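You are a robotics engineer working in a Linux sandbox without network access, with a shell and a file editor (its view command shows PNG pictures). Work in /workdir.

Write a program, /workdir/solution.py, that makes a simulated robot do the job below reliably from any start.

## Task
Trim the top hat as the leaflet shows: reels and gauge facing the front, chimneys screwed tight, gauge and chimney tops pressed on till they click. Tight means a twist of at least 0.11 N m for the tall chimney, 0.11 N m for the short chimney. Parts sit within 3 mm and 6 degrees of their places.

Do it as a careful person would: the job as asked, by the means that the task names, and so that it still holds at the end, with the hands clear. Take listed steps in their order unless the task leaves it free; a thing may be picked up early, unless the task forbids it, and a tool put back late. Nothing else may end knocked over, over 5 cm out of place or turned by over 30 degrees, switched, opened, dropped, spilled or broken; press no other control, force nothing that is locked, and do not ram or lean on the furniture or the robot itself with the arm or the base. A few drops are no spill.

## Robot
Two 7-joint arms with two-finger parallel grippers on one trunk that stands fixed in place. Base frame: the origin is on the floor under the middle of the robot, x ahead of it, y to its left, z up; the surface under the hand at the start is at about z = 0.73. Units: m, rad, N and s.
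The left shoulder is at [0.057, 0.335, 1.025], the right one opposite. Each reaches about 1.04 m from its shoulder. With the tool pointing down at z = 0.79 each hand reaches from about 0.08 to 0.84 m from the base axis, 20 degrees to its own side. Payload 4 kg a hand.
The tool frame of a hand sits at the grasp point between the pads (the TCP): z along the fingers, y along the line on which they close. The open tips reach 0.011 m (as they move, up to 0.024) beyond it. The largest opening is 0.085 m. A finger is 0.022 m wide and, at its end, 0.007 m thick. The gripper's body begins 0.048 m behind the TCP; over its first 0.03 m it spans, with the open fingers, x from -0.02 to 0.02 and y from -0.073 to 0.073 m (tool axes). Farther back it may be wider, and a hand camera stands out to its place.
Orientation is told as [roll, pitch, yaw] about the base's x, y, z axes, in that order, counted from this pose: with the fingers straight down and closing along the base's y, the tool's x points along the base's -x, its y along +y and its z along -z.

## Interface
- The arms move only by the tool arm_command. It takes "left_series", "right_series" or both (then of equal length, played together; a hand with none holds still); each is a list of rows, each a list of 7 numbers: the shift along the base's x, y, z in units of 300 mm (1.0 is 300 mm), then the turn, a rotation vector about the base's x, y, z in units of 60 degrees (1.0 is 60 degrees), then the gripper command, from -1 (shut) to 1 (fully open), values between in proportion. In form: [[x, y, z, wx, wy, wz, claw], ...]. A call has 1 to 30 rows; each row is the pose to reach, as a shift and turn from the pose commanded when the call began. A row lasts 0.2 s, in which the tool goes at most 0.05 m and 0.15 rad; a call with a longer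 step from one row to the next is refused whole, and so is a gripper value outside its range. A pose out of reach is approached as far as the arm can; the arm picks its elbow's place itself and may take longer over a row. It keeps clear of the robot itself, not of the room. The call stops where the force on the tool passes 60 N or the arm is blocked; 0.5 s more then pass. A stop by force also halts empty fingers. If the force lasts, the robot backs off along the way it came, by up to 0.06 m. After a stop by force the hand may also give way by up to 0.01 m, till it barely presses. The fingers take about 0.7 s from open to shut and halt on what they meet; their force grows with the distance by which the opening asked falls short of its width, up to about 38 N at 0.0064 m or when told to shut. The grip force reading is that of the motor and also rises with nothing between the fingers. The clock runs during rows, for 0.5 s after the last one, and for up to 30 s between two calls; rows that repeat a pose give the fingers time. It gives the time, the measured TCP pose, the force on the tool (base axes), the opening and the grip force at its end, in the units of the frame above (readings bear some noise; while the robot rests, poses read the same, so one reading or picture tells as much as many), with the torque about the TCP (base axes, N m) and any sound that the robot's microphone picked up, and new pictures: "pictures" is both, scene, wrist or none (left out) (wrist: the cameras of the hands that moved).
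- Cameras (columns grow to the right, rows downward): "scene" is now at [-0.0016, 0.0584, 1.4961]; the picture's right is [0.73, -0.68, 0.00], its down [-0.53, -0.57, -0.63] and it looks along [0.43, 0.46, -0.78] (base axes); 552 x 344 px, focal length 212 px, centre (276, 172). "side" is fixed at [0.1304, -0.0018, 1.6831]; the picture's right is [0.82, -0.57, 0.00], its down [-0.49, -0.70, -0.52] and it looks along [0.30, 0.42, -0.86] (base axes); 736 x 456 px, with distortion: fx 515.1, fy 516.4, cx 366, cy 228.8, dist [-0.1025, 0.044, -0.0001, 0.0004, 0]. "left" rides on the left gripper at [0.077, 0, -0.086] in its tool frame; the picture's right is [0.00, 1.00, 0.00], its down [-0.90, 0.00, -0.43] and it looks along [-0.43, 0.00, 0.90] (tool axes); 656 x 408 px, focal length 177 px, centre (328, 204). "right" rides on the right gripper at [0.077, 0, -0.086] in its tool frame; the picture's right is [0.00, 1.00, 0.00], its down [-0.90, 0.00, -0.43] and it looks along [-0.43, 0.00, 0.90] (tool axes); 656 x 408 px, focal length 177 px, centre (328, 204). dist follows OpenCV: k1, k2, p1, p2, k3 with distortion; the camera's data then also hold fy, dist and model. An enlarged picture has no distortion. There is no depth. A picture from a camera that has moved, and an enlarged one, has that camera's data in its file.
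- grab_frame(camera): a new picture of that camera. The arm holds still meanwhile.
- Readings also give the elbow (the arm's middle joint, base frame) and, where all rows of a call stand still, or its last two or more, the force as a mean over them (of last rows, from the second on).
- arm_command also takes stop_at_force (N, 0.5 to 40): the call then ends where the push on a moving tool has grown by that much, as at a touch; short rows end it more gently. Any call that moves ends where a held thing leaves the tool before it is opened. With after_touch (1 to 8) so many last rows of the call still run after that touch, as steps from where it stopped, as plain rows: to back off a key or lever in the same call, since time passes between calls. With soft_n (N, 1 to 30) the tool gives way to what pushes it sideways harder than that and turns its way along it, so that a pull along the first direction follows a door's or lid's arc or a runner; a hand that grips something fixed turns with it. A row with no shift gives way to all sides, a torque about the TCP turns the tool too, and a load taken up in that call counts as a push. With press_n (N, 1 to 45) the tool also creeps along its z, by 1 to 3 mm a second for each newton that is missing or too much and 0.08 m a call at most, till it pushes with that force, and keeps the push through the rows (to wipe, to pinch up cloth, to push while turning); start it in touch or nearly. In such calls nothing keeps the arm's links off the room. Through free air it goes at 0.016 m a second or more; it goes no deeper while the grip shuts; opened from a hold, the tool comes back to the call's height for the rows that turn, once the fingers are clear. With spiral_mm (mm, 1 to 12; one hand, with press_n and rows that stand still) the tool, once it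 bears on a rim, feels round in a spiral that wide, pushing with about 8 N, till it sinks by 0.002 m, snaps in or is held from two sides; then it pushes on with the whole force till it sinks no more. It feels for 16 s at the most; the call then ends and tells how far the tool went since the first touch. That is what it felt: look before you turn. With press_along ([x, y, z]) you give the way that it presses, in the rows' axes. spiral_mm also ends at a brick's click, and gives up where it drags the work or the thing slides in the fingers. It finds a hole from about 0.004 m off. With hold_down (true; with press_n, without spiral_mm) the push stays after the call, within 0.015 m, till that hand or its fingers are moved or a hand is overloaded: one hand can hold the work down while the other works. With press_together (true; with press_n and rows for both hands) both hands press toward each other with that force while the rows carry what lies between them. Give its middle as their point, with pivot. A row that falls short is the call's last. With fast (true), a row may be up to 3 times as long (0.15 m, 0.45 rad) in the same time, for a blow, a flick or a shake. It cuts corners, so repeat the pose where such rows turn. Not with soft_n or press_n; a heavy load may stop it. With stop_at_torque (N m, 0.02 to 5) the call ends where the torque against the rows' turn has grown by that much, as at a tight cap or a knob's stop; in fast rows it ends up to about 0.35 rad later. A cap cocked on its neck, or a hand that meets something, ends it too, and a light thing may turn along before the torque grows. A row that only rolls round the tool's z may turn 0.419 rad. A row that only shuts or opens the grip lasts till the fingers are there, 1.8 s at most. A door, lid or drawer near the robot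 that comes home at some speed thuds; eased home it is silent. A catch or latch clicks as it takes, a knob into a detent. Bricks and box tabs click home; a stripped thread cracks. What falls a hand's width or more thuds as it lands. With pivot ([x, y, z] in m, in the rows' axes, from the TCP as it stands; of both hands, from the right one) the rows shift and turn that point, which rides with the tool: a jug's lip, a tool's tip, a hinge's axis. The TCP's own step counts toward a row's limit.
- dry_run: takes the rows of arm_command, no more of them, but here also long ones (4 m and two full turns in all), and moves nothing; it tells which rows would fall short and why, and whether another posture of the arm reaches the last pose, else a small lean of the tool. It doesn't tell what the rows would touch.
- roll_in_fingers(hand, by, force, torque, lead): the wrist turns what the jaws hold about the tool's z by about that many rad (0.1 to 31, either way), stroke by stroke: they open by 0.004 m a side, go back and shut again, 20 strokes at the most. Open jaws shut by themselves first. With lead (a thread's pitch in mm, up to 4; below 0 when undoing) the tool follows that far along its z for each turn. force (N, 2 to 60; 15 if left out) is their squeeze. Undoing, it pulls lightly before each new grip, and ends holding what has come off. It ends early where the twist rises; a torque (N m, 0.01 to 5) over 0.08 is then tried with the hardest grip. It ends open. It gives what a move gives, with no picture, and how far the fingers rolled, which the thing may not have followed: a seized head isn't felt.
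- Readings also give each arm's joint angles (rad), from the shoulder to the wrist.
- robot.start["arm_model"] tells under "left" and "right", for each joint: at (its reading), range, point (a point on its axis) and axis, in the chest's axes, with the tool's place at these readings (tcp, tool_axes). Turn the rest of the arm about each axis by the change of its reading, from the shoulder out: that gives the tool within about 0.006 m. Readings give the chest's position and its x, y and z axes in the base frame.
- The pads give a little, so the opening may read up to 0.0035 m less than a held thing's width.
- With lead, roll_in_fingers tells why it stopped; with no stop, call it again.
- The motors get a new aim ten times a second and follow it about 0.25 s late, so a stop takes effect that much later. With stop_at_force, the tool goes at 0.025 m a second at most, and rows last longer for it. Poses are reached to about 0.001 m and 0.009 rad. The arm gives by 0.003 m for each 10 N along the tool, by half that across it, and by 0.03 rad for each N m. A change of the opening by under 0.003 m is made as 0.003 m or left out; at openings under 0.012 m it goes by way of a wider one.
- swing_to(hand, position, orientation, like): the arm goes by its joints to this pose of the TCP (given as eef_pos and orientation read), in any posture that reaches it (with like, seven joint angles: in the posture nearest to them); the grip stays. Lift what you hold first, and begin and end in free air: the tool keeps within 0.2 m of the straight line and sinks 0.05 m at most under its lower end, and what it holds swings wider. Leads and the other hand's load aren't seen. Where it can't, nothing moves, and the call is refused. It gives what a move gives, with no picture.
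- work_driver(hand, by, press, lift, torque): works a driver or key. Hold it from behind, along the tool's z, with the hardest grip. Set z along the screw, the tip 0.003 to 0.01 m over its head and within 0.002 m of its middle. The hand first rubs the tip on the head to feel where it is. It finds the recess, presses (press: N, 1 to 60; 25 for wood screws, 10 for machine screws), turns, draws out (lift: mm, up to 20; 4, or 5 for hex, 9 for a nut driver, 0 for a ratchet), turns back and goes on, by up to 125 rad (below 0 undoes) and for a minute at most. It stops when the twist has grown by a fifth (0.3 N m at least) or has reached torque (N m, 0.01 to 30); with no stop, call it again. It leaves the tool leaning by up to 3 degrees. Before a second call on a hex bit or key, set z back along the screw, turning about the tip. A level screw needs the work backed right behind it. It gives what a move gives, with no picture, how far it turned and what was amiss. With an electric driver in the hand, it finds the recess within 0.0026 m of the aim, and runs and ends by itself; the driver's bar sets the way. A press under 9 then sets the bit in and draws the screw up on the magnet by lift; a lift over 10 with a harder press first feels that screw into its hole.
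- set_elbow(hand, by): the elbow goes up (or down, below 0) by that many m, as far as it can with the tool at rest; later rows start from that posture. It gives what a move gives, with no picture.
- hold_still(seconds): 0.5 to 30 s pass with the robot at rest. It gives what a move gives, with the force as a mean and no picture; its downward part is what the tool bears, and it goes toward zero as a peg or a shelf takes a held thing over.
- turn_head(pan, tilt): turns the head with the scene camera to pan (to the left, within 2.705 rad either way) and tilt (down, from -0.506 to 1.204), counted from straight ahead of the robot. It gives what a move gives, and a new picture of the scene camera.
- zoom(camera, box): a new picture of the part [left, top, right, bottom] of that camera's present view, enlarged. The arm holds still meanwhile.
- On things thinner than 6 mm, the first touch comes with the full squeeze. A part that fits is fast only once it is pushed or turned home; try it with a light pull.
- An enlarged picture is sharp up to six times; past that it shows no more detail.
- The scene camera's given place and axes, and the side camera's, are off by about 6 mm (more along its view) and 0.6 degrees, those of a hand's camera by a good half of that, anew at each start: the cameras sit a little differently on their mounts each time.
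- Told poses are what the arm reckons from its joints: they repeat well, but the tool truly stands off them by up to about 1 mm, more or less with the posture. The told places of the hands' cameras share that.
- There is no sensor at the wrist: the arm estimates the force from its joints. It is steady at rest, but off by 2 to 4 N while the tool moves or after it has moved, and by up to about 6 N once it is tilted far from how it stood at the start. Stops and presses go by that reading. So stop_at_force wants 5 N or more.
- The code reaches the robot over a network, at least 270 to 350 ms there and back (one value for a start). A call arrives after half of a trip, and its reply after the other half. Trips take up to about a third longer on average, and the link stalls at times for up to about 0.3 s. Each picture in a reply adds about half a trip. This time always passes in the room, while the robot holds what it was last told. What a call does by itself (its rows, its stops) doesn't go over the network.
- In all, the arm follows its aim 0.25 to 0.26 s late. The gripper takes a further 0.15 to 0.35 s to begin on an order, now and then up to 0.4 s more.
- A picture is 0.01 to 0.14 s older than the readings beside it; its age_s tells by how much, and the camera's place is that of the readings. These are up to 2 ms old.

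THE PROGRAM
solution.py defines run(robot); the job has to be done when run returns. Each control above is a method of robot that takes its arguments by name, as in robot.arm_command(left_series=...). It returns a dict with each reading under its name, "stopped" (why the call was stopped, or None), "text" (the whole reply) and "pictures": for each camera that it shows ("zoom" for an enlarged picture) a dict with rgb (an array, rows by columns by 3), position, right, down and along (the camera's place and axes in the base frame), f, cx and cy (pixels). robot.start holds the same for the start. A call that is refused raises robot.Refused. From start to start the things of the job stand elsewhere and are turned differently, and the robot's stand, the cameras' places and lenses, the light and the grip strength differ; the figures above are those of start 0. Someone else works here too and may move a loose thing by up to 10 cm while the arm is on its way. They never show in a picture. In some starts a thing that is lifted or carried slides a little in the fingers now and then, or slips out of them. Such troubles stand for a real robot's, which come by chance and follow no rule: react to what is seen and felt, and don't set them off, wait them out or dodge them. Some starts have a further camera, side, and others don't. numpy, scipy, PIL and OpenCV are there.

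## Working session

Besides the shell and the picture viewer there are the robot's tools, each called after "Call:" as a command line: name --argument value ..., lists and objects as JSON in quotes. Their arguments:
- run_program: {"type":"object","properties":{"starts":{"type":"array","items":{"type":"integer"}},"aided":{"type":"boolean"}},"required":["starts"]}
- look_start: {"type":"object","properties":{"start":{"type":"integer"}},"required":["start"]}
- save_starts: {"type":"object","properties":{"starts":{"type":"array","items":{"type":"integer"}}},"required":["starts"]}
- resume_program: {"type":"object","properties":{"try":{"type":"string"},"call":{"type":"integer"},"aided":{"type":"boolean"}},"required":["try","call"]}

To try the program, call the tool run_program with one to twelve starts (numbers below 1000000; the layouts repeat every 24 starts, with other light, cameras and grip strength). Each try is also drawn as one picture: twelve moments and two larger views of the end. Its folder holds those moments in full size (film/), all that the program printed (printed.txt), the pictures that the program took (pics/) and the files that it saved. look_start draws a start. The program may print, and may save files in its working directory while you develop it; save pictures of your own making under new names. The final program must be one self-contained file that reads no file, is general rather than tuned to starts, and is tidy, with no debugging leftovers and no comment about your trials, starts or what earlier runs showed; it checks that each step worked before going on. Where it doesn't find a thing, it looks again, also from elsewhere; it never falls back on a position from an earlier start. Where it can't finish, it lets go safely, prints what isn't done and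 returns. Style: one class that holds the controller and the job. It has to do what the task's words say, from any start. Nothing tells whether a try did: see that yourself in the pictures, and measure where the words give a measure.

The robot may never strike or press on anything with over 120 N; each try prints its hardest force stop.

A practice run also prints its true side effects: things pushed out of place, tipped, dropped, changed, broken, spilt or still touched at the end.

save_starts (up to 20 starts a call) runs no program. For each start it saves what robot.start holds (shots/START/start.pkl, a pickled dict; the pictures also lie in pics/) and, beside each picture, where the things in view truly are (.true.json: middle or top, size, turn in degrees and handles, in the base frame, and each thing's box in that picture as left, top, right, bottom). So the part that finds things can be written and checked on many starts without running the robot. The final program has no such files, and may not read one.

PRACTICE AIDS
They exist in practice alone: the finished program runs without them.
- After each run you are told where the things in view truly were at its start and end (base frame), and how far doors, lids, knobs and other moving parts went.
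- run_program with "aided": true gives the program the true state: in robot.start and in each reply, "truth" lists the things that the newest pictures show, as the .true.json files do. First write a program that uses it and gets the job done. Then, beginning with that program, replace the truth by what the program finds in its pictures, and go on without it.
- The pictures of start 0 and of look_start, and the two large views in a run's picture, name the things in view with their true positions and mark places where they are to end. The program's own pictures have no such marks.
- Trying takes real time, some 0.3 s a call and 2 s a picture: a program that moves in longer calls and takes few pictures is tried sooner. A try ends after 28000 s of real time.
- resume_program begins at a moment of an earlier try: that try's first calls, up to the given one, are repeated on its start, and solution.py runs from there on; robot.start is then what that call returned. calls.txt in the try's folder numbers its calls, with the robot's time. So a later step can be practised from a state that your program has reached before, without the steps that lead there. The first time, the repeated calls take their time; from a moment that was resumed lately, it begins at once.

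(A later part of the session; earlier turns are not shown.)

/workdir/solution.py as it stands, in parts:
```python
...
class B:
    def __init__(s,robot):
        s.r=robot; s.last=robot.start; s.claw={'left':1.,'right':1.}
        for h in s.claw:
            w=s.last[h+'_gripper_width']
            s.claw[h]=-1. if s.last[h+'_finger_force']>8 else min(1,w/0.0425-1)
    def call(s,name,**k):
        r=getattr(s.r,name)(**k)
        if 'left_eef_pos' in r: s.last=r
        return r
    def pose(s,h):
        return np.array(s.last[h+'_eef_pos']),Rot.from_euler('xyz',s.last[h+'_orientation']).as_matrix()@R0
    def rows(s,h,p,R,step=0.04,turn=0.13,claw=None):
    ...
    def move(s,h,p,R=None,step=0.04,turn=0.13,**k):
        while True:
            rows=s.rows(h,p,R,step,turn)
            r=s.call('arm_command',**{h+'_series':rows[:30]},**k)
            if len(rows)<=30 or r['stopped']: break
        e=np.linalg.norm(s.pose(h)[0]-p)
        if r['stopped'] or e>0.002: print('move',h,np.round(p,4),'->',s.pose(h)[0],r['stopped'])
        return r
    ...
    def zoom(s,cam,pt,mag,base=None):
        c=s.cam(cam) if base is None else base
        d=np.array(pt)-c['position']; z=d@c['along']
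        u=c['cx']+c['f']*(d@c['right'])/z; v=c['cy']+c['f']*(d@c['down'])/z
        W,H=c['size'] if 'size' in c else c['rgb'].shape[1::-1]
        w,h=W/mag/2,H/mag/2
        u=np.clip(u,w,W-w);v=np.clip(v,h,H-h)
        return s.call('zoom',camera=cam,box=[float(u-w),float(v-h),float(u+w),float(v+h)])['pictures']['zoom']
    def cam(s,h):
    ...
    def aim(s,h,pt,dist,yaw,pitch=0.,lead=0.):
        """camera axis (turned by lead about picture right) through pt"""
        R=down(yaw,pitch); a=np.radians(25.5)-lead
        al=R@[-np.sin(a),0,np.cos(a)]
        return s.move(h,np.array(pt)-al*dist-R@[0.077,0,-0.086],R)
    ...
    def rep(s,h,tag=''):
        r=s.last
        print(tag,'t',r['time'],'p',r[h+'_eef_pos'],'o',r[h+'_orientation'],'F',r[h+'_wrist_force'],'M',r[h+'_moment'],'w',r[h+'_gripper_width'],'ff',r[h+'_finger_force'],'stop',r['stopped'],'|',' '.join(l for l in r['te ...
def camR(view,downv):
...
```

View /workdir/dev/a.png

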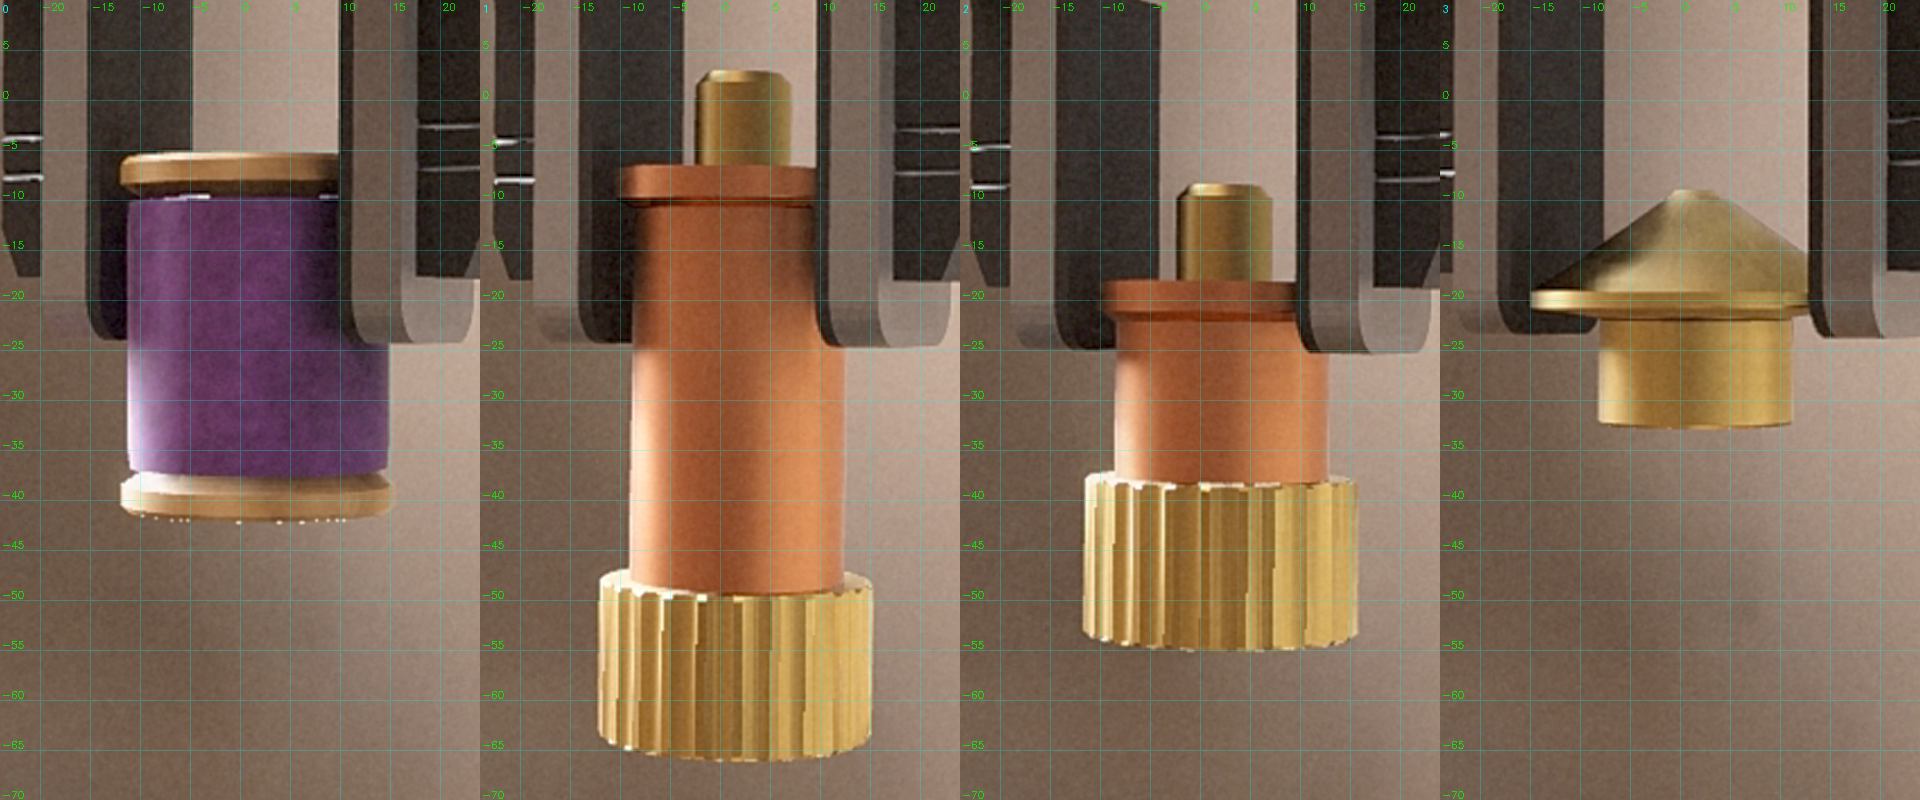

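```bash
cd /workdir
cat > dev/p1_geom.py <<'EOF'
"""Trims the top hat as its leaflet shows, with two arms and their hand cameras."""
import itertools
from types import SimpleNamespace as Record

import cv2
import numpy as np
from scipy.optimize import least_squares, linear_sum_assignment
from scipy.spatial.transform import Rotation

MM = 1e-3
DEG = np.pi / 180
X, Y, Z = np.eye(3)
FINGERS_DOWN = np.diag([-1.0, 1.0, -1.0, 1.0])


# ---------------------------------------------------------------- rigid motions (4 x 4 matrices)

def shift(*vector):
    pose = np.eye(4)
    pose[:3, 3] = np.ravel(vector)
    return pose


def turn(rotvec, about=(0, 0, 0)):
    pose = np.eye(4)
    pose[:3, :3] = Rotation.from_rotvec(rotvec).as_matrix()
    pose[:3, 3] = about - pose[:3, :3] @ about
    return pose


def inverse(pose):
    return np.linalg.inv(pose)


def apply(pose, points):
    return np.asarray(points) @ pose[:3, :3].T + pose[:3, 3]


def unit(vector):
    return vector / (np.linalg.norm(vector, axis=-1, keepdims=True) + 1e-12)


def wrap(angle):
    return (angle + np.pi) % (2 * np.pi) - np.pi


def heading(pose):
    return np.arctan2(pose[1, 0], pose[0, 0])


def tilt(pose):
    return np.arccos(np.clip(pose[2, 2], -1, 1))


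def flat_pose(x, y, z, yaw=0.0):
    return shift(x, y, z) @ turn(Z * yaw)


def difference(start, end):
    """Shift and rotation vector, in the base's axes, that lead from one pose to another."""
    return end[:3, 3] - start[:3, 3], Rotation.from_matrix(end[:3, :3] @ start[:3, :3].T).as_rotvec()


def nudge(pose, step):
    """The pose shifted by step[:3] and turned about its own origin by step[3:]."""
    return shift(step[:3]) @ turn(step[3:], pose[:3, 3]) @ pose


def between(start, end, share):
    return nudge(start, np.concatenate(difference(start, end)) * share)

EOF
cat > dev/p3_motion.py <<'EOF'

UPPER_ARM, FOREARM, WRIST = 0.4208, 0.3143, 0.3095
SHOULDERS = {"left": np.array([0.06, 0.33, 1.025]), "right": np.array([0.06, -0.33, 1.025])}
CAMERA = shift(0.077, 0, -0.086) @ turn(Y * -25.5 * DEG) @ turn(Z * 90 * DEG)


def arm_state(hand, poses):
    """Stretch (shoulder to wrist), wrist bend and spin of the hand for tool poses, elbow up."""
    axis, side = poses[..., :3, 2], poses[..., :3, 0]
    wrist = poses[..., :3, 3] - WRIST * axis - SHOULDERS[hand]
    stretch = np.linalg.norm(wrist, axis=-1, keepdims=True)
    out = wrist / stretch
    along = np.minimum((UPPER_ARM ** 2 + stretch ** 2 - FOREARM ** 2) / (2 * stretch), UPPER_ARM)
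    elbow = out * along + unit(Z - out * out[..., 2:]) * np.sqrt(UPPER_ARM ** 2 - along ** 2)
    forearm = unit(wrist - elbow)
    cosine = np.sum(forearm * axis, -1)
    outward = unit(forearm - axis * cosine[..., None])
    spin = np.arctan2(np.sum(np.cross(outward, side) * axis, -1), np.sum(outward * side, -1))
    return stretch[..., 0], np.arccos(np.clip(cosine, -1, 1)), spin


def reachable(hand, poses, spare=0.0):
    stretch, bend, spin = arm_state(hand, poses)
    return (stretch < 0.729 - spare) & (stretch > 0.3) & (bend > 0.35) & (bend < 1.95) & (abs(spin) < 2.7)


def with_spin(hand, pose, spin):
    return pose @ turn(Z * (spin - arm_state(hand, pose)[2]))


def arc(hand, start, end, spin, count):
    """Poses from start to end on which wrist, tool axis and spin all change evenly."""
    wrists = [pose[:3, 3] - WRIST * pose[:3, 2] for pose in (start, end)]
    normal = np.cross(start[:3, 2], end[:3, 2])
    swing = unit(normal) * np.arctan2(np.linalg.norm(normal), start[:3, 2] @ end[:3, 2])
    last_spin = arm_state(hand, end)[2]
    poses = []
    for share in np.linspace(0, 1, count + 1):
        pose = turn(swing * share) @ start
        pose[:3, 3] = wrists[0] + (wrists[1] - wrists[0]) * share + WRIST * pose[:3, 2]
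        poses.append(with_spin(hand, pose, spin + (last_spin - spin) * share))
    return poses


def paced(poses, speed, rate):
    """Poses 0.2 s apart along a path, at most at that speed and turning rate, easing in and out."""
    steps = [difference(a, b) for a, b in zip(poses, poses[1:])]
    cost = np.cumsum([0] + [max(np.linalg.norm(d) / speed, np.linalg.norm(w) / rate, 1e-9) / 0.2
                            for d, w in steps])
    count = int(np.ceil(cost[-1] + 1)) if cost[-1] > 0.5 else 1
    weights = np.ones(count)
    weights[[0, -1]] = 0.5
    rows = []
    for mark in np.cumsum(weights) / weights.sum() * cost[-1]:
        i = min(np.searchsorted(cost, mark), len(cost) - 1)
        rows.append(between(poses[i - 1], poses[i], (mark - cost[i - 1]) / (cost[i] - cost[i - 1])))
    return rows


def leaning(lean, azimuth, yaw):
    """A tool orientation whose wrist leans toward the azimuth."""
    return turn(lean * np.array([-np.sin(azimuth), np.cos(azimuth), 0])) @ turn(Z * yaw) @ FINGERS_DOWN

EOF
cat > dev/devbase.py <<'EOF'

import time, pickle
class Dev:
    def __init__(self, robot):
        self.robot = robot; self.reply = robot.start; self.t0=time.time()
        self.aim = {h: self.tool(h) for h in SHOULDERS}
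        self.claw = {h: -1.0 if self.reply[h+'_finger_force'] > 8 else min(1., self.reply[h+'_gripper_width']/0.0425-1) for h in SHOULDERS}
        self.shots=[]
    def call(self, name, **args):
        reply = getattr(self.robot, name)(**args)
        if "left_eef_pos" in reply: self.reply = reply
        return reply
    def tool(self, hand):
        pose = shift(self.reply[hand + "_eef_pos"])
        pose[:3, :3] = Rotation.from_euler("xyz", self.reply[hand + "_orientation"]).as_matrix()
        return pose @ FINGERS_DOWN
    def spin(self, hand):
        spin = arm_state(hand, self.aim[hand])[2]
        joint = self.reply[hand + "_joint angles"][6] * (1 if hand == "left" else -1)
        return joint + wrap(spin - joint)
    def play(self, hand, poses, **options):
        for first in range(0, len(poses), 30):
            chunk = poses[first:first + 30]
            rows = [[*(d / 0.3), *(w / (60 * DEG)), self.claw[hand]] for d, w in (difference(self.aim[hand], p) for p in chunk)]
            reply = self.call("arm_command", **{hand + "_series": np.round(rows, 6).tolist()}, **options)
            self.aim[hand] = chunk[-1]
            if reply["stopped"] or "out of reach" in reply["text"] or "press_n" in options or "soft_n" in options:
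                self.aim[hand] = self.tool(hand)
                self.rep(hand,'  !')
                return False
        return True
    def line(self, hand, goal, speed=0.2, **options):
        return self.play(hand, paced([self.aim[hand], goal], speed, 0.7), **options)
    def go(self, hand, goal):
        return self.play(hand, paced(arc(hand, self.aim[hand], goal, self.spin(hand), 24), 0.24, 0.72))
    def grip(self, hand, width):
        self.claw[hand] = float(np.clip(width / 0.0425 - 1, -1, 1))
        self.play(hand, [self.aim[hand]])
        return self.reply[hand + "_gripper_width"]
    def zoom(self, hand, point, mag, tag=''):
        q = apply(inverse(self.tool(hand) @ CAMERA), point)
        w, h = 328 / mag, 204 / mag
        u = np.clip(328 + 177 * q[0] / q[2], w, 656 - w); v = np.clip(204 + 177 * q[1] / q[2], h, 408 - h)
        r = self.call("zoom", camera=hand, box=[float(u - w), float(v - h), float(u + w), float(v + h)])
        p = r["pictures"]["zoom"]
        self.shots.append(dict(p, tag=tag, hand=hand, tool=self.tool(hand), width=self.reply[hand+'_gripper_width'], truth=r.get('truth')))
        return r
    def save(self): pickle.dump(self.shots, open('shots.pkl','wb'))
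    def truth(self, name, r=None):
        return [t for t in (r or self.robot.start)['truth'] if name in t['name']]
    def rep(self, h, tag=''):
        r = self.reply; d,w=difference(self.aim[h], self.tool(h))
        print(tag, 't', r['time'], 'wall %.0f'%(time.time()-self.t0), 'p', r[h+'_eef_pos'], 'err', np.round(d*1e3,1), np.round(w/DEG,1), 'F', r[h+'_wrist_force'], 'M', r[h+'_moment'], 'w', r[h+'_gripper_width'], 'ff', r[h+'_finger_force'], 'j3,7', r[h+'_joint angles'][2], r[h+'_joint angles'][6], 'spin %.2f'%self.spin(h), '|', r['stopped'] or '', ' '.join(l for l in r['text'].split('\n') if not l.startswith(('left_','right_','time','chest','head','left joints','right joints'))))
    def hatpose(self, r=None):
        t=self.truth('felt', r)[0]
        return flat_pose(t['centre'][0], t['centre'][1], 0.739, t['yaw']*DEG)
    def view(self, hand, target, dist, lean=0., az=None, spin=0.):
        target=np.array(target)
        if az is None: az=np.arctan2(*(SHOULDERS[hand]-target)[1::-1])
        for extra in np.arange(0,70,5)*DEG:
            T=leaning(lean+extra, az, 0); cam=target-dist*T[:3,2]
            for _ in range(4):
                T[:3,3]=cam-T[:3,:3]@CAMERA[:3,3]; T=with_spin(hand,T,spin)
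            if reachable(hand,T,0.005): return T
        print('no view', hand, target); return None
    def park(self, hand):
        s=SHOULDERS[hand]; self.go(hand, with_spin(hand, shift(s[0]+0.27, s[1]*1.3, 1.08) @ FINGERS_DOWN, np.clip(self.spin(hand),-2,2)))
EOF
cat > dev/t4.py <<'EOF'
def run(robot):
    b=Dev(robot); H=b.hatpose()
    far=H[0,3]>0.6
    b.park('right'); b.rep('right')
    top=apply(H,[0,0.01,0.096])
    for lean,spin in ((0,1.6),(0.0,0),(0.5,0),(0.3,-1.6)):
        T=b.view('left',top,0.21,lean,None,spin*np.sign(b.spin('left')) if not b.shots else spin*sg)
        if not b.shots: sg=np.sign(b.spin('left'))
        b.go('left',T); b.rep('left'); b.zoom('left',top,2.2,'hat'); b.rep('left')
    bd=np.array(b.truth('hatband')[0]['centre']) if b.truth('hatband') else apply(H,[-0.33,0,0])
    b.go('left',b.view('left',apply(H,[-0.33,0,0]),0.36)); b.zoom('left',apply(H,[-0.33,0,0]),1.8,'bandsurvey')
    b.go('left',b.view('left',bd,0.27,0.3)); b.zoom('left',bd,2.2,'band')
    for x,y in ((0.1,-0.12),(0.3,-0.08),(0.3,0.16)):
        p=apply(H,[x,y,0]); T=b.view('left',p,0.36)
        if T is None: continue
        b.go('left',T); b.rep('left'); b.zoom('left',p,2.2,'survey')
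    b.save()
EOF
cat dev/p1_geom.py dev/p3_motion.py dev/devbase.py dev/t4.py > solution.py
python3 - <<'EOF'
exec(open('/workdir/solution.py').read())
print(CAMERA.round(3))
print(arm_state('left',shift(0.3259,0.5036,1.0959)@FINGERS_DOWN), arm_state('right',shift(0.4551,0.0669,1.0674)@FINGERS_DOWN))
EOF
```

```text
[[ 0.    -0.903 -0.431  0.077]
 [ 1.     0.     0.     0.   ]
 [ 0.    -0.431  0.903 -0.086]
 [ 0.     0.     0.     1.   ]]
(array(0.49552389), np.float64(1.442030773467099), np.float64(-2.5631975804357703)) (array(0.66141306), np.float64(1.603975180240467), np.float64(-2.3539217668327033))
```

Call:
run_program --starts '[1,3,4,6,8,11]' --aided true

```text
start 1: the program crashed; ended at 11 s after 5 calls; force stops 0; side effects: none; picture: runs/007_start1/film.png
truly, at the start (base frame, m): felt top hat middle [0.431, 0.545, 0.794], turned -90.0 degrees; leather hatband middle [0.437, 0.915, 0.756], turned -33.0 degrees; red thread reel middle [0.292, 0.268, 0.757], turned -25.0 degrees; yellow thread reel middle [0.306, 0.395, 0.757], turned -90.0 degrees; green thread reel middle [0.311, 0.215, 0.757], turned -90.0 degrees; blue thread reel middle [0.306, 0.335, 0.757], turned -90.0 degrees; purple thread reel middle [0.366, 0.24, 0.757], turned -90.0 degrees; copper feather middle [0.556, 0.291, 0.8], turned -90.0 degrees; copper feather middle [0.556, 0.231, 0.8], turned -90.0 degrees; crown plate middle [0.456, 0.34, 0.748], turned -4.0 degrees; tall chimney middle [0.491, 0.22, 0.773], turned -90.0 degrees; cone cowl middle [0.376, 0.151, 0.751], turned -67.0 degrees; short chimney middle [0.438, 0.213, 0.752], turned -130.0 degrees; ball whistle middle [0.439, 0.148, 0.752], turned -165.0 degrees; steam gauge middle [0.551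, 0.366, 0.769], turned -90.0 degrees; grey project board middle [0.431, 0.545, 0.746], turned -90.0 degrees
truly, at the end (base frame, m): felt top hat middle [0.431, 0.545, 0.794], turned -90.0 degrees; leather hatband middle [0.437, 0.915, 0.756], turned -33.0 degrees; red thread reel middle [0.292, 0.268, 0.757], turned -25.0 degrees; yellow thread reel middle [0.306, 0.395, 0.757], turned -90.0 degrees; green thread reel middle [0.311, 0.215, 0.757], turned -90.0 degrees; blue thread reel middle [0.306, 0.335, 0.757], turned -90.0 degrees; purple thread reel middle [0.366, 0.24, 0.757], turned -90.0 degrees; copper feather middle [0.556, 0.291, 0.8], turned -90.0 degrees; copper feather middle [0.556, 0.231, 0.8], turned -90.0 degrees; crown plate middle [0.456, 0.34, 0.748], turned -4.0 degrees; tall chimney middle [0.491, 0.22, 0.773], turned -90.0 degrees; cone cowl middle [0.376, 0.151, 0.751], turned -67.0 degrees; short chimney middle [0.438, 0.213, 0.752], turned -130.0 degrees; ball whistle middle [0.439, 0.148, 0.752], turned -165.0 degrees; steam gauge middle [0.551, 0.366, 0.769], turned -90.0 degrees; grey project board middle [0.431, 0.545, 0.746], turned -90.0 degrees
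 t 3.8 wall 3 p [0.3297, -0.4296, 1.0799] err [-0.3 -0.6 -0.1] [-0.1 -0.  -0.1] F [0.8, 0.9, 0.1] M [-0.08, 0.13, 0.02] w 0.0852 ff 0.1 j3,7 0.457 1.962 spin -2.00 |  
 t 6.7 wall 6 p [0.4688, 0.4725, 0.9591] err [ 0.2 -0.6  0.1] [-0.  -0.3 -0.2] F [1.0, 0.0, -0.2] M [0.1, 0.09, 0.06] w 0.0852 ff 0.2 j3,7 0.311 -1.468 spin -1.60 |  
 t 6.7 wall 8 p [0.4688, 0.4725, 0.9591] err [ 0.2 -0.6  0.1] [-0.  -0.3 -0.2] F [1.0, 0.0, -0.2] M [0.1, 0.09, 0.06] w 0.0852 ff 0.2 j3,7 0.311 -1.468 spin -1.60 |  
 t 10.3 wall 10 p [0.3736, 0.5069, 0.9587] err [-0.2 -0.5 -0.3] [ 0.  -0.3  0.2] F [0.5, 0.5, -0.6] M [0.11, 0.11, 0.01] w 0.0852 ff 0.0 j3,7 0.089 0.026 spin 0.00 |  
 t 10.3 wall 11 p [0.3736, 0.5069, 0.9587] err [-0.2 -0.5 -0.3] [ 0.  -0.3  0.2] F [0.5, 0.5, -0.6] M [0.11, 0.11, 0.01] w 0.0852 ff 0.0 j3,7 0.089 0.026 spin 0.00 |  
no view left [0.441 0.545 0.835]
Traceback (most recent call last):
  File "solution.py", line 210, in run
    b.go('left',T); b.rep('left'); b.zoom('left',top,2.2,'hat'); b.rep('left')
    ~~~~^^^^^^^^^^
  File "solution.py", line 169, in go
    return self.play(hand, paced(arc(hand, self.aim[hand], goal, self.spin(hand), 24), 0.24, 0.72))
                                 ~~~^^^^^^^^^^^^^^^^^^^^^^^^^^^^^^^^^^^^^^^^^^^^^^^^^
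  File "solution.py", line 104, in arc
    wrists = [pose[:3, 3] - WRIST * pose[:3, 2] for pose in (start, end)]
              ~~~~^^^^^^^
TypeError: 'NoneType' object is not subscriptable

start 3: the program ran to its end; ended at 30 s after 19 calls; force stops 0; side effects: none; picture: runs/007_start3/film.png
truly, at the start (base frame, m): felt top hat middle [0.731, -0.027, 0.794], turned -135.0 degrees; leather hatband middle [1.027, 0.182, 0.756], turned 24.0 degrees; red thread reel middle [0.45, -0.127, 0.757], turned -135.0 degrees; yellow thread reel middle [0.536, -0.043, 0.757], turned -135.0 degrees; green thread reel middle [0.411, -0.173, 0.757], turned -135.0 degrees; blue thread reel middle [0.493, -0.085, 0.757], turned -135.0 degrees; purple thread reel middle [0.475, -0.181, 0.757], turned -104.0 degrees; copper feather middle [0.637, -0.295, 0.8], turned -135.0 degrees; copper feather middle [0.594, -0.337, 0.8], turned -135.0 degrees; crown plate middle [0.433, -0.338, 0.748], turned 168.0 degrees; tall chimney middle [0.541, -0.298, 0.773], turned -135.0 degrees; cone cowl middle [0.693, -0.451, 0.742], turned -76.0 degrees; short chimney middle [0.496, -0.252, 0.762], turned -135.0 degrees; ball whistle middle [0.373, -0.256, 0.752], turned -35.0 degrees; steam gauge middle [0.687, -0.239, 0.769], turned -135.0 degrees
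truly, at the end (base frame, m): felt top hat middle [0.731, -0.027, 0.794], turned -135.0 degrees; leather hatband middle [1.027, 0.182, 0.756], turned 24.0 degrees; red thread reel middle [0.45, -0.127, 0.757], turned -135.0 degrees; yellow thread reel middle [0.536, -0.043, 0.757], turned -135.0 degrees; green thread reel middle [0.411, -0.173, 0.757], turned -135.0 degrees; blue thread reel middle [0.493, -0.085, 0.757], turned -135.0 degrees; purple thread reel middle [0.475, -0.181, 0.757], turned -104.0 degrees; copper feather middle [0.637, -0.295, 0.8], turned -135.0 degrees; copper feather middle [0.594, -0.337, 0.8], turned -135.0 degrees; crown plate middle [0.433, -0.338, 0.748], turned 168.0 degrees; tall chimney middle [0.541, -0.298, 0.773], turned -135.0 degrees; cone cowl middle [0.693, -0.451, 0.742], turned -76.0 degrees; short chimney middle [0.496, -0.252, 0.762], turned -135.0 degrees; ball whistle middle [0.373, -0.256, 0.752], turned -35.0 degrees; steam gauge middle [0.687, -0.239, 0.769], turned -135.0 degrees; grey project board middle [0.731, -0.027, 0.746], turned -135.0 degrees
 t 2.1 wall 2 p [0.3298, -0.4284, 1.0798] err [-0.2  0.6 -0.2] [ 0.  -0.2 -0. ] F [-0.9, -3.1, -1.1] M [0.62, 0.07, 0.11] w 0.0853 ff 0.0 j3,7 0.984 -2.168 spin 2.00 |  
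 t 4.9 wall 3 p [0.7403, 0.0528, 0.9524] err [ 0.4  0.8 -0.5] [0.3 0.2 0.1] F [-1.1, 0.5, -0.1] M [-0.15, -0.25, -0.17] w 0.0853 ff 0.0 j3,7 0.052 1.618 spin 1.60 |  
 t 4.9 wall 4 p [0.7403, 0.0528, 0.9524] err [ 0.4  0.8 -0.5] [0.3 0.2 0.1] F [-1.1, 0.5, -0.1] M [-0.15, -0.25, -0.17] w 0.0853 ff 0.0 j3,7 0.052 1.618 spin 1.60 |  
 t 8.8 wall 7 p [0.6611, 0.0069, 0.9519] err [ 0.2 -0.4  0.1] [0.  0.  0.1] F [0.9, 2.3, 0.6] M [-0.2, 0.02, -0.09] w 0.0853 ff 0.1 j3,7 0.328 0.103 spin 0.00 |  
 t 8.8 wall 8 p [0.6611, 0.0069, 0.9519] err [ 0.2 -0.4  0.1] [0.  0.  0.1] F [0.9, 2.3, 0.6] M [-0.2, 0.02, -0.09] w 0.0853 ff 0.1 j3,7 0.328 0.103 spin 0.00 |  
 t 11.3 wall 9 p [0.626, 0.0256, 0.9067] err [ 0.1  0.  -0.2] [ 0.   0.1 -0.1] F [-0.5, 2.3, -0.2] M [-0.19, -0.01, 0.04] w 0.0853 ff 0.0 j3,7 0.407 0.457 spin 0.00 |  
 t 11.3 wall 10 p [0.626, 0.0256, 0.9067] err [ 0.1  0.  -0.2] [ 0.   0.1 -0.1] F [-0.5, 2.3, -0.2] M [-0.19, -0.01, 0.04] w 0.0853 ff 0.0 j3,7 0.407 0.457 spin 0.00 |  
 t 15.7 wall 13 p [0.6634, -0.0817, 0.952] err [ 0.5 -1.   0.9] [-0.2  0.1  0.1] F [-2.1, 1.7, -0.6] M [-0.19, -0.47, 0.03] w 0.0853 ff 0.2 j3,7 0.853 -1.271 spin -1.60 |  
 t 15.7 wall 14 p [0.6634, -0.0817, 0.952] err [ 0.5 -1.   0.9] [-0.2  0.1  0.1] F [-2.1, 1.7, -0.6] M [-0.19, -0.47, 0.03] w 0.0853 ff 0.2 j3,7 0.853 -1.271 spin -1.60 |  
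 t 24.4 wall 21 p [0.5114, 0.0292, 1.0141] err [ 0.1 -0.5  1.1] [0.  0.  0.1] F [-1.3, 1.7, -0.8] M [-0.06, -0.27, -0.02] w 0.0853 ff 0.1 j3,7 0.515 0.204 spin -0.00 |  
 t 27.4 wall 24 p [0.4151, -0.1216, 1.0128] err [ 0.4  0.5 -0.2] [0.  0.2 0.2] F [-1.2, 1.7, 0.3] M [-0.35, -0.3, 0.11] w 0.0853 ff 0.1 j3,7 0.421 0.162 spin 0.00 |  
 t 29.8 wall 27 p [0.5389, -0.2407, 0.9831] err [ 0.3  0.3 -0.6] [ 0.2  0.1 -0.1] F [-0.9, 1.4, 0.1] M [-0.27, -0.22, 0.01] w 0.0853 ff 0.1 j3,7 0.384 0.098 spin -0.00 |

start 4: the program ran to its end; ended at 33 s after 19 calls; force stops 0; side effects: none; picture: runs/007_start4/film.png
truly, at the start (base frame, m): felt top hat middle [0.788, 0.091, 0.794], turned -135.0 degrees; leather hatband middle [1.019, 0.316, 0.756], turned -16.0 degrees; red thread reel middle [0.51, -0.013, 0.757], turned -135.0 degrees; yellow thread reel middle [0.594, 0.072, 0.757], turned -135.0 degrees; green thread reel middle [0.486, -0.06, 0.757], turned -125.0 degrees; blue thread reel middle [0.552, 0.03, 0.757], turned -135.0 degrees; purple thread reel middle [0.522, -0.089, 0.757], turned 52.0 degrees; copper feather middle [0.698, -0.178, 0.8], turned -135.0 degrees; copper feather middle [0.656, -0.221, 0.8], turned -135.0 degrees; crown plate middle [0.649, -0.087, 0.748], turned -135.0 degrees; tall chimney middle [0.603, -0.182, 0.773], turned -135.0 degrees; cone cowl middle [0.504, -0.209, 0.751], turned -16.0 degrees; short chimney middle [0.557, -0.137, 0.762], turned -135.0 degrees; ball whistle middle [0.499, -0.126, 0.752], turned -136.0 degrees; steam gauge middle [0.748, -0.121, 0.769], turned -135.0 degrees
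truly, at the end (base frame, m): felt top hat middle [0.788, 0.091, 0.794], turned -135.0 degrees; leather hatband middle [1.019, 0.316, 0.756], turned -16.0 degrees; red thread reel middle [0.51, -0.013, 0.757], turned -135.0 degrees; yellow thread reel middle [0.594, 0.072, 0.757], turned -135.0 degrees; green thread reel middle [0.486, -0.06, 0.757], turned -125.0 degrees; blue thread reel middle [0.552, 0.03, 0.757], turned -135.0 degrees; purple thread reel middle [0.522, -0.089, 0.757], turned 52.0 degrees; copper feather middle [0.698, -0.178, 0.8], turned -135.0 degrees; copper feather middle [0.656, -0.221, 0.8], turned -135.0 degrees; crown plate middle [0.649, -0.087, 0.748], turned -135.0 degrees; tall chimney middle [0.603, -0.182, 0.773], turned -135.0 degrees; cone cowl middle [0.504, -0.209, 0.751], turned -16.0 degrees; short chimney middle [0.557, -0.137, 0.762], turned -135.0 degrees; ball whistle middle [0.499, -0.126, 0.752], turned -136.0 degrees; steam gauge middle [0.748, -0.121, 0.769], turned -135.0 degrees; grey project board middle [0.788, 0.091, 0.746], turned -135.0 degrees
 t 3.2 wall 2 p [0.3296, -0.4286, 1.08] err [-0.4  0.4  0. ] [ 0.1 -0.1  0. ] F [1.4, 0.7, -2.0] M [-0.21, 0.26, 0.11] w 0.0852 ff 0.1 j3,7 -0.911 2.087 spin -2.00 |  
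 t 6.4 wall 5 p [0.7825, 0.1685, 0.9524] err [ 0.  -0.5 -0.5] [0.  0.2 0.1] F [0.7, -2.7, 1.2] M [0.48, 0.03, -0.02] w 0.0852 ff 0.0 j3,7 -0.464 1.452 spin 1.60 |  
 t 6.4 wall 7 p [0.7825, 0.1685, 0.9524] err [ 0.  -0.5 -0.5] [0.  0.2 0.1] F [0.7, -2.7, 1.2] M [0.48, 0.03, -0.02] w 0.0852 ff 0.0 j3,7 -0.464 1.452 spin 1.60 |  
 t 10.3 wall 9 p [0.712, 0.1112, 0.9518] err [-0.1 -0.5 -0. ] [ 0.1 -0.   0.2] F [1.2, -1.7, -1.2] M [0.23, -0.05, -0.07] w 0.0852 ff 0.0 j3,7 -0.201 -0.061 spin -0.00 |  
 t 10.3 wall 10 p [0.712, 0.1112, 0.9518] err [-0.1 -0.5 -0. ] [ 0.1 -0.   0.2] F [1.2, -1.7, -1.2] M [0.23, -0.05, -0.07] w 0.0852 ff 0.0 j3,7 -0.201 -0.061 spin -0.00 |  
 t 12.8 wall 12 p [0.6749, 0.1245, 0.9066] err [ 0.4  0.6 -0.3] [ 0.1  0.  -0.1] F [0.0, -1.5, -0.9] M [0.3, -0.26, 0.04] w 0.0852 ff 0.1 j3,7 -0.333 -0.367 spin 0.00 |  
 t 12.8 wall 13 p [0.6749, 0.1245, 0.9066] err [ 0.4  0.6 -0.3] [ 0.1  0.  -0.1] F [0.0, -1.5, -0.9] M [0.3, -0.26, 0.04] w 0.0852 ff 0.1 j3,7 -0.333 -0.367 spin 0.00 |  
 t 16.8 wall 16 p [0.7287, 0.0251, 0.9507] err [-0.3 -0.1 -0.5] [ 0.1 -0.1 -0. ] F [0.0, -1.2, -0.6] M [0.19, -0.33, -0.06] w 0.0852 ff 0.1 j3,7 0.016 -1.593 spin -1.60 |  
 t 16.8 wall 17 p [0.7287, 0.0251, 0.9507] err [-0.3 -0.1 -0.5] [ 0.1 -0.1 -0. ] F [0.0, -1.2, -0.6] M [0.19, -0.33, -0.06] w 0.0852 ff 0.1 j3,7 0.016 -1.593 spin -1.60 |  
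 t 26.8 wall 26 p [0.5609, 0.1336, 1.0122] err [ 0.2  0.4 -0.8] [ 0.2  0.  -0.1] F [1.2, -0.6, -1.1] M [0.19, 0.04, 0.05] w 0.0852 ff 0.0 j3,7 -0.375 -0.15 spin -0.00 |  
 t 29.1 wall 28 p [0.4612, -0.0142, 1.0126] err [ 0.4  0.3 -0.4] [ 0.4 -0.  -0.2] F [0.5, -1.9, 0.2] M [0.43, -0.11, -0.12] w 0.0852 ff 0.1 j3,7 -0.459 -0.187 spin 0.00 |  
 t 32.5 wall 31 p [0.5972, -0.1515, 0.9956] err [0.1 0.4 0.1] [ 0.  -0.1 -0.2] F [1.0, -3.0, 0.4] M [0.61, -0.04, 0.01] w 0.0852 ff 0.1 j3,7 -0.38 -0.068 spin 0.00 |

start 6: the program crashed; ended at 10 s after 5 calls; force stops 0; side effects: none; picture: runs/007_start6/film.png
truly, at the start (base frame, m): felt top hat middle [0.45, 0.5, 0.794], turned -90.0 degrees; leather hatband middle [0.431, 0.821, 0.756], turned -156.0 degrees; red thread reel middle [0.325, 0.23, 0.757], turned -90.0 degrees; yellow thread reel middle [0.325, 0.35, 0.757], turned -90.0 degrees; green thread reel middle [0.33, 0.17, 0.757], turned -90.0 degrees; blue thread reel middle [0.325, 0.29, 0.757], turned -90.0 degrees; purple thread reel middle [0.385, 0.195, 0.757], turned -90.0 degrees; copper feather middle [0.575, 0.245, 0.8], turned -90.0 degrees; copper feather middle [0.575, 0.185, 0.8], turned -90.0 degrees; crown plate middle [0.476, 0.275, 0.748], turned -90.0 degrees; tall chimney middle [0.51, 0.175, 0.773], turned -90.0 degrees; cone cowl middle [0.265, 0.148, 0.744], turned -86.0 degrees; short chimney middle [0.445, 0.175, 0.762], turned -90.0 degrees; ball whistle middle [0.261, 0.235, 0.743], turned 4.0 degrees; steam gauge middle [0.57, 0.32, 0.769], turned -90.0 degrees; grey project board middle [0.45, 0.5, 0.746], turned -90.0 degrees
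truly, at the end (base frame, m): felt top hat middle [0.45, 0.5, 0.794], turned -90.0 degrees; leather hatband middle [0.431, 0.821, 0.756], turned -156.0 degrees; red thread reel middle [0.325, 0.23, 0.757], turned -90.0 degrees; yellow thread reel middle [0.325, 0.35, 0.757], turned -90.0 degrees; green thread reel middle [0.33, 0.17, 0.757], turned -90.0 degrees; blue thread reel middle [0.325, 0.29, 0.757], turned -90.0 degrees; purple thread reel middle [0.385, 0.195, 0.757], turned -90.0 degrees; copper feather middle [0.575, 0.245, 0.8], turned -90.0 degrees; copper feather middle [0.575, 0.185, 0.8], turned -90.0 degrees; crown plate middle [0.476, 0.275, 0.748], turned -90.0 degrees; tall chimney middle [0.51, 0.175, 0.773], turned -90.0 degrees; cone cowl middle [0.265, 0.148, 0.744], turned -86.0 degrees; short chimney middle [0.445, 0.175, 0.762], turned -90.0 degrees; ball whistle middle [0.261, 0.235, 0.743], turned 4.0 degrees; steam gauge middle [0.57, 0.32, 0.769], turned -90.0 degrees; grey project board middle [0.45, 0.5, 0.746], turned -90.0 degrees
 t 3.3 wall 3 p [0.3294, -0.4295, 1.0801] err [-0.6 -0.5  0.1] [ 0.  -0.3 -0.2] F [-0.6, 2.3, -0.2] M [-0.44, 0.13, 0.23] w 0.0852 ff 0.1 j3,7 0.499 1.955 spin -2.00 |  
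 t 6.3 wall 6 p [0.4796, 0.4254, 0.9588] err [ 0.3 -0.1 -0.2] [ 0.2  0.3 -0. ] F [-0.6, 0.8, 0.9] M [-0.22, -0.04, 0.04] w 0.0852 ff 0.1 j3,7 0.372 -1.452 spin -1.60 |  
 t 6.3 wall 7 p [0.4796, 0.4254, 0.9588] err [ 0.3 -0.1 -0.2] [ 0.2  0.3 -0. ] F [-0.6, 0.8, 0.9] M [-0.22, -0.04, 0.04] w 0.0852 ff 0.1 j3,7 0.372 -1.452 spin -1.60 |  
 t 9.8 wall 10 p [0.389, 0.4701, 0.9588] err [-0.1  0.  -0.2] [-0.2  0.1 -0.2] F [0.4, 1.6, -0.4] M [-0.11, 0.04, 0.18] w 0.0852 ff 0.0 j3,7 0.141 0.049 spin 0.00 |  
 t 9.8 wall 10 p [0.389, 0.4701, 0.9588] err [-0.1  0.  -0.2] [-0.2  0.1 -0.2] F [0.4, 1.6, -0.4] M [-0.11, 0.04, 0.18] w 0.0852 ff 0.0 j3,7 0.141 0.049 spin 0.00 |  
no view left [0.46  0.5   0.835]
Traceback (most recent call last):
  File "solution.py", line 210, in run
    b.go('left',T); b.rep('left'); b.zoom('left',top,2.2,'hat'); b.rep('left')
    ~~~~^^^^^^^^^^
  File "solution.py", line 169, in go
    return self.play(hand, paced(arc(hand, self.aim[hand], goal, self.spin(hand), 24), 0.24, 0.72))
                                 ~~~^^^^^^^^^^^^^^^^^^^^^^^^^^^^^^^^^^^^^^^^^^^^^^^^^
  File "solution.py", line 104, in arc
    wrists = [pose[:3, 3] - WRIST * pose[:3, 2] for pose in (start, end)]
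              ~~~~^^^^^^^
TypeError: 'NoneType' object is not subscriptable

start 8: the program ran to its end; ended at 29 s after 19 calls; force stops 0; side effects: none; picture: runs/007_start8/film.png
truly, at the start (base frame, m): felt top hat middle [0.742, 0.035, 0.794], turned -135.0 degrees; leather hatband middle [0.915, 0.296, 0.756], turned 13.0 degrees; red thread reel middle [0.463, -0.067, 0.757], turned -135.0 degrees; yellow thread reel middle [0.548, 0.018, 0.757], turned -135.0 degrees; green thread reel middle [0.424, -0.113, 0.757], turned -135.0 degrees; blue thread reel middle [0.506, -0.025, 0.757], turned -135.0 degrees; purple thread reel middle [0.481, -0.134, 0.757], turned -135.0 degrees; copper feather middle [0.65, -0.233, 0.8], turned -135.0 degrees; copper feather middle [0.608, -0.276, 0.8], turned -135.0 degrees; crown plate middle [0.371, -0.179, 0.748], turned -140.0 degrees; tall chimney middle [0.555, -0.237, 0.773], turned -135.0 degrees; cone cowl middle [0.6, 0.145, 0.742], turned 59.0 degrees; short chimney middle [0.495, -0.192, 0.752], turned -16.0 degrees; ball whistle middle [0.455, 0.018, 0.743], turned -167.0 degrees; steam gauge middle [0.7, -0.177, 0.769], turned -135.0 degrees
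truly, at the end (base frame, m): felt top hat middle [0.742, 0.035, 0.794], turned -135.0 degrees; leather hatband middle [0.915, 0.296, 0.756], turned 13.0 degrees; red thread reel middle [0.463, -0.067, 0.757], turned -135.0 degrees; yellow thread reel middle [0.548, 0.018, 0.757], turned -135.0 degrees; green thread reel middle [0.424, -0.113, 0.757], turned -135.0 degrees; blue thread reel middle [0.506, -0.025, 0.757], turned -135.0 degrees; purple thread reel middle [0.481, -0.134, 0.757], turned -135.0 degrees; copper feather middle [0.65, -0.233, 0.8], turned -135.0 degrees; copper feather middle [0.608, -0.276, 0.8], turned -135.0 degrees; crown plate middle [0.371, -0.179, 0.748], turned -140.0 degrees; tall chimney middle [0.555, -0.237, 0.773], turned -135.0 degrees; cone cowl middle [0.6, 0.145, 0.742], turned 59.0 degrees; short chimney middle [0.495, -0.192, 0.752], turned -16.0 degrees; ball whistle middle [0.455, 0.018, 0.743], turned -167.0 degrees; steam gauge middle [0.7, -0.177, 0.769], turned -135.0 degrees; grey project board middle [0.742, 0.035, 0.746], turned -135.0 degrees
 t 3.1 wall 2 p [0.3294, -0.4295, 1.0802] err [-0.6 -0.5  0.2] [ 0.2  0.  -0.1] F [0.5, -0.7, 0.2] M [-0.01, 0.04, 0.11] w 0.0852 ff 0.0 j3,7 -0.6 2.054 spin -2.00 |  
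 t 6.0 wall 4 p [0.754, 0.1101, 0.9554] err [-0.2  0.7 -0.6] [-0.2  0.1  0.3] F [-0.7, -1.4, -0.4] M [0.16, -0.05, 0.09] w 0.0852 ff 0.0 j3,7 -0.108 1.573 spin 1.60 |  
 t 6.0 wall 5 p [0.754, 0.1101, 0.9554] err [-0.2  0.7 -0.6] [-0.2  0.1  0.3] F [-0.7, -1.4, -0.4] M [0.16, -0.05, 0.09] w 0.0852 ff 0.0 j3,7 -0.108 1.573 spin 1.60 |  
 t 9.8 wall 7 p [0.6783, 0.0591, 0.9589] err [-0.2  0.3 -0.1] [0.  0.  0.1] F [-0.9, -1.1, -0.1] M [0.49, -0.05, -0.03] w 0.0852 ff 0.0 j3,7 0.087 0.023 spin 0.00 |  
 t 9.8 wall 8 p [0.6783, 0.0591, 0.9589] err [-0.2  0.3 -0.1] [0.  0.  0.1] F [-0.9, -1.1, -0.1] M [0.49, -0.05, -0.03] w 0.0852 ff 0.0 j3,7 0.087 0.023 spin 0.00 |  
 t 12.5 wall 9 p [0.632, 0.079, 0.9069] err [-0.5  0.6 -0. ] [0.1 0.1 0. ] F [-1.2, -0.2, -0.3] M [-0.07, -0.32, 0.0] w 0.0852 ff 0.2 j3,7 0.073 0.098 spin -0.00 |  
 t 12.5 wall 10 p [0.632, 0.079, 0.9069] err [-0.5  0.6 -0. ] [0.1 0.1 0. ] F [-1.2, -0.2, -0.3] M [-0.07, -0.32, 0.0] w 0.0852 ff 0.2 j3,7 0.073 0.098 spin -0.00 |  
 t 16.1 wall 13 p [0.6764, -0.0241, 0.9508] err [-1.1  0.2 -0.2] [-0.2 -0.3 -0.1] F [-0.4, -1.0, -0.1] M [0.08, -0.01, -0.04] w 0.0852 ff 0.0 j3,7 0.515 -1.361 spin -1.60 |  
 t 16.1 wall 14 p [0.6764, -0.0241, 0.9508] err [-1.1  0.2 -0.2] [-0.2 -0.3 -0.1] F [-0.4, -1.0, -0.1] M [0.08, -0.01, -0.04] w 0.0852 ff 0.0 j3,7 0.515 -1.361 spin -1.60 |  
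 t 24.4 wall 21 p [0.5178, 0.0857, 1.0133] err [-0.7  0.4  0.3] [0.  0.  0.2] F [-0.2, -0.9, 0.2] M [0.2, 0.05, 0.0] w 0.0852 ff 0.1 j3,7 0.194 0.075 spin -0.00 |  
 t 26.6 wall 24 p [0.4211, -0.0636, 1.0127] err [-0.   0.3 -0.3] [ 0.1  0.1 -0.1] F [1.0, -0.3, 1.0] M [0.16, 0.03, -0.05] w 0.0852 ff 0.2 j3,7 0.066 0.031 spin -0.00 |  
 t 28.9 wall 26 p [0.5437, -0.1844, 0.9832] err [ 0.3  0.1 -0.5] [ 0.2  0.3 -0. ] F [-0.7, -0.3, 0.4] M [0.01, -0.04, -0.07] w 0.0852 ff 0.0 j3,7 0.065 0.028 spin -0.00 |

start 11: the program crashed; ended at 10 s after 5 calls; force stops 0; side effects: none; picture: runs/007_start11/film.png
truly, at the start (base frame, m): felt top hat middle [0.39, 0.605, 0.794], turned -89.0 degrees; leather hatband middle [0.396, 0.965, 0.756], turned -41.0 degrees; red thread reel middle [0.268, 0.334, 0.757], turned -89.0 degrees; yellow thread reel middle [0.267, 0.454, 0.757], turned -89.0 degrees; green thread reel middle [0.274, 0.274, 0.757], turned -89.0 degrees; blue thread reel middle [0.268, 0.394, 0.757], turned -89.0 degrees; purple thread reel middle [0.329, 0.3, 0.757], turned -89.0 degrees; copper feather middle [0.518, 0.352, 0.8], turned -89.0 degrees; copper feather middle [0.519, 0.292, 0.8], turned -89.0 degrees; crown plate middle [0.419, 0.381, 0.748], turned -89.0 degrees; tall chimney middle [0.454, 0.281, 0.773], turned -89.0 degrees; cone cowl middle [0.348, 0.212, 0.751], turned 71.0 degrees; short chimney middle [0.404, 0.27, 0.752], turned 117.0 degrees; ball whistle middle [0.669, 0.298, 0.743], turned -79.0 degrees; steam gauge middle [0.494, 0.404, 0.746], turned -115.0 degrees; top hat leaflet middle [0.669, 0.6, 0.863], turned -90.0 degrees
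truly, at the end (base frame, m): felt top hat middle [0.39, 0.605, 0.794], turned -89.0 degrees; leather hatband middle [0.396, 0.965, 0.756], turned -41.0 degrees; red thread reel middle [0.268, 0.334, 0.757], turned -89.0 degrees; yellow thread reel middle [0.267, 0.454, 0.757], turned -89.0 degrees; green thread reel middle [0.274, 0.274, 0.757], turned -89.0 degrees; blue thread reel middle [0.268, 0.394, 0.757], turned -89.0 degrees; purple thread reel middle [0.329, 0.3, 0.757], turned -89.0 degrees; copper feather middle [0.518, 0.352, 0.8], turned -89.0 degrees; copper feather middle [0.519, 0.292, 0.8], turned -89.0 degrees; crown plate middle [0.419, 0.381, 0.748], turned -89.0 degrees; tall chimney middle [0.454, 0.281, 0.773], turned -89.0 degrees; cone cowl middle [0.348, 0.212, 0.751], turned 71.0 degrees; short chimney middle [0.404, 0.27, 0.752], turned 117.0 degrees; ball whistle middle [0.669, 0.298, 0.743], turned -79.0 degrees; steam gauge middle [0.494, 0.404, 0.746], turned -115.0 degrees; grey project board middle [0.39, 0.605, 0.746], turned -89.0 degrees
 t 3.1 wall 2 p [0.3299, -0.43, 1.08] err [-0.1 -1.   0. ] [ 0.2  0.1 -0.2] F [-0.6, -1.3, 0.3] M [0.19, 0.01, 0.02] w 0.0851 ff 0.1 j3,7 0.49 1.965 spin -2.00 |  
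 t 5.8 wall 5 p [0.4392, 0.5391, 0.9592] err [0.1 0.3 0.2] [-0.3 -0.   0. ] F [0.5, -0.3, -0.6] M [0.08, 0.11, 0.14] w 0.0851 ff 0.0 j3,7 0.452 -1.405 spin -1.60 |  
 t 5.8 wall 6 p [0.4392, 0.5391, 0.9592] err [0.1 0.3 0.2] [-0.3 -0.   0. ] F [0.5, -0.3, -0.6] M [0.08, 0.11, 0.14] w 0.0851 ff 0.0 j3,7 0.452 -1.405 spin -1.60 |  
 t 9.3 wall 9 p [0.3402, 0.5568, 0.9589] err [ 0.3 -0.2 -0.1] [-0.2 -0.  -0. ] F [-0.4, 0.5, -0.9] M [0.1, -0.02, -0.13] w 0.0851 ff 0.0 j3,7 0.222 0.072 spin -0.00 |  
 t 9.3 wall 10 p [0.3402, 0.5568, 0.9589] err [ 0.3 -0.2 -0.1] [-0.2 -0.  -0. ] F [-0.4, 0.5, -0.9] M [0.1, -0.02, -0.13] w 0.0851 ff 0.0 j3,7 0.222 0.072 spin -0.00 |  
no view left [0.39999848 0.60517452 0.835     ]
Traceback (most recent call last):
  File "solution.py", line 210, in run
    b.go('left',T); b.rep('left'); b.zoom('left',top,2.2,'hat'); b.rep('left')
    ~~~~^^^^^^^^^^
  File "solution.py", line 169, in go
    return self.play(hand, paced(arc(hand, self.aim[hand], goal, self.spin(hand), 24), 0.24, 0.72))
                                 ~~~^^^^^^^^^^^^^^^^^^^^^^^^^^^^^^^^^^^^^^^^^^^^^^^^^
  File "solution.py", line 104, in arc
    wrists = [pose[:3, 3] - WRIST * pose[:3, 2] for pose in (start, end)]
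              ~~~~^^^^^^^
TypeError: 'NoneType' object is not subscriptable
```

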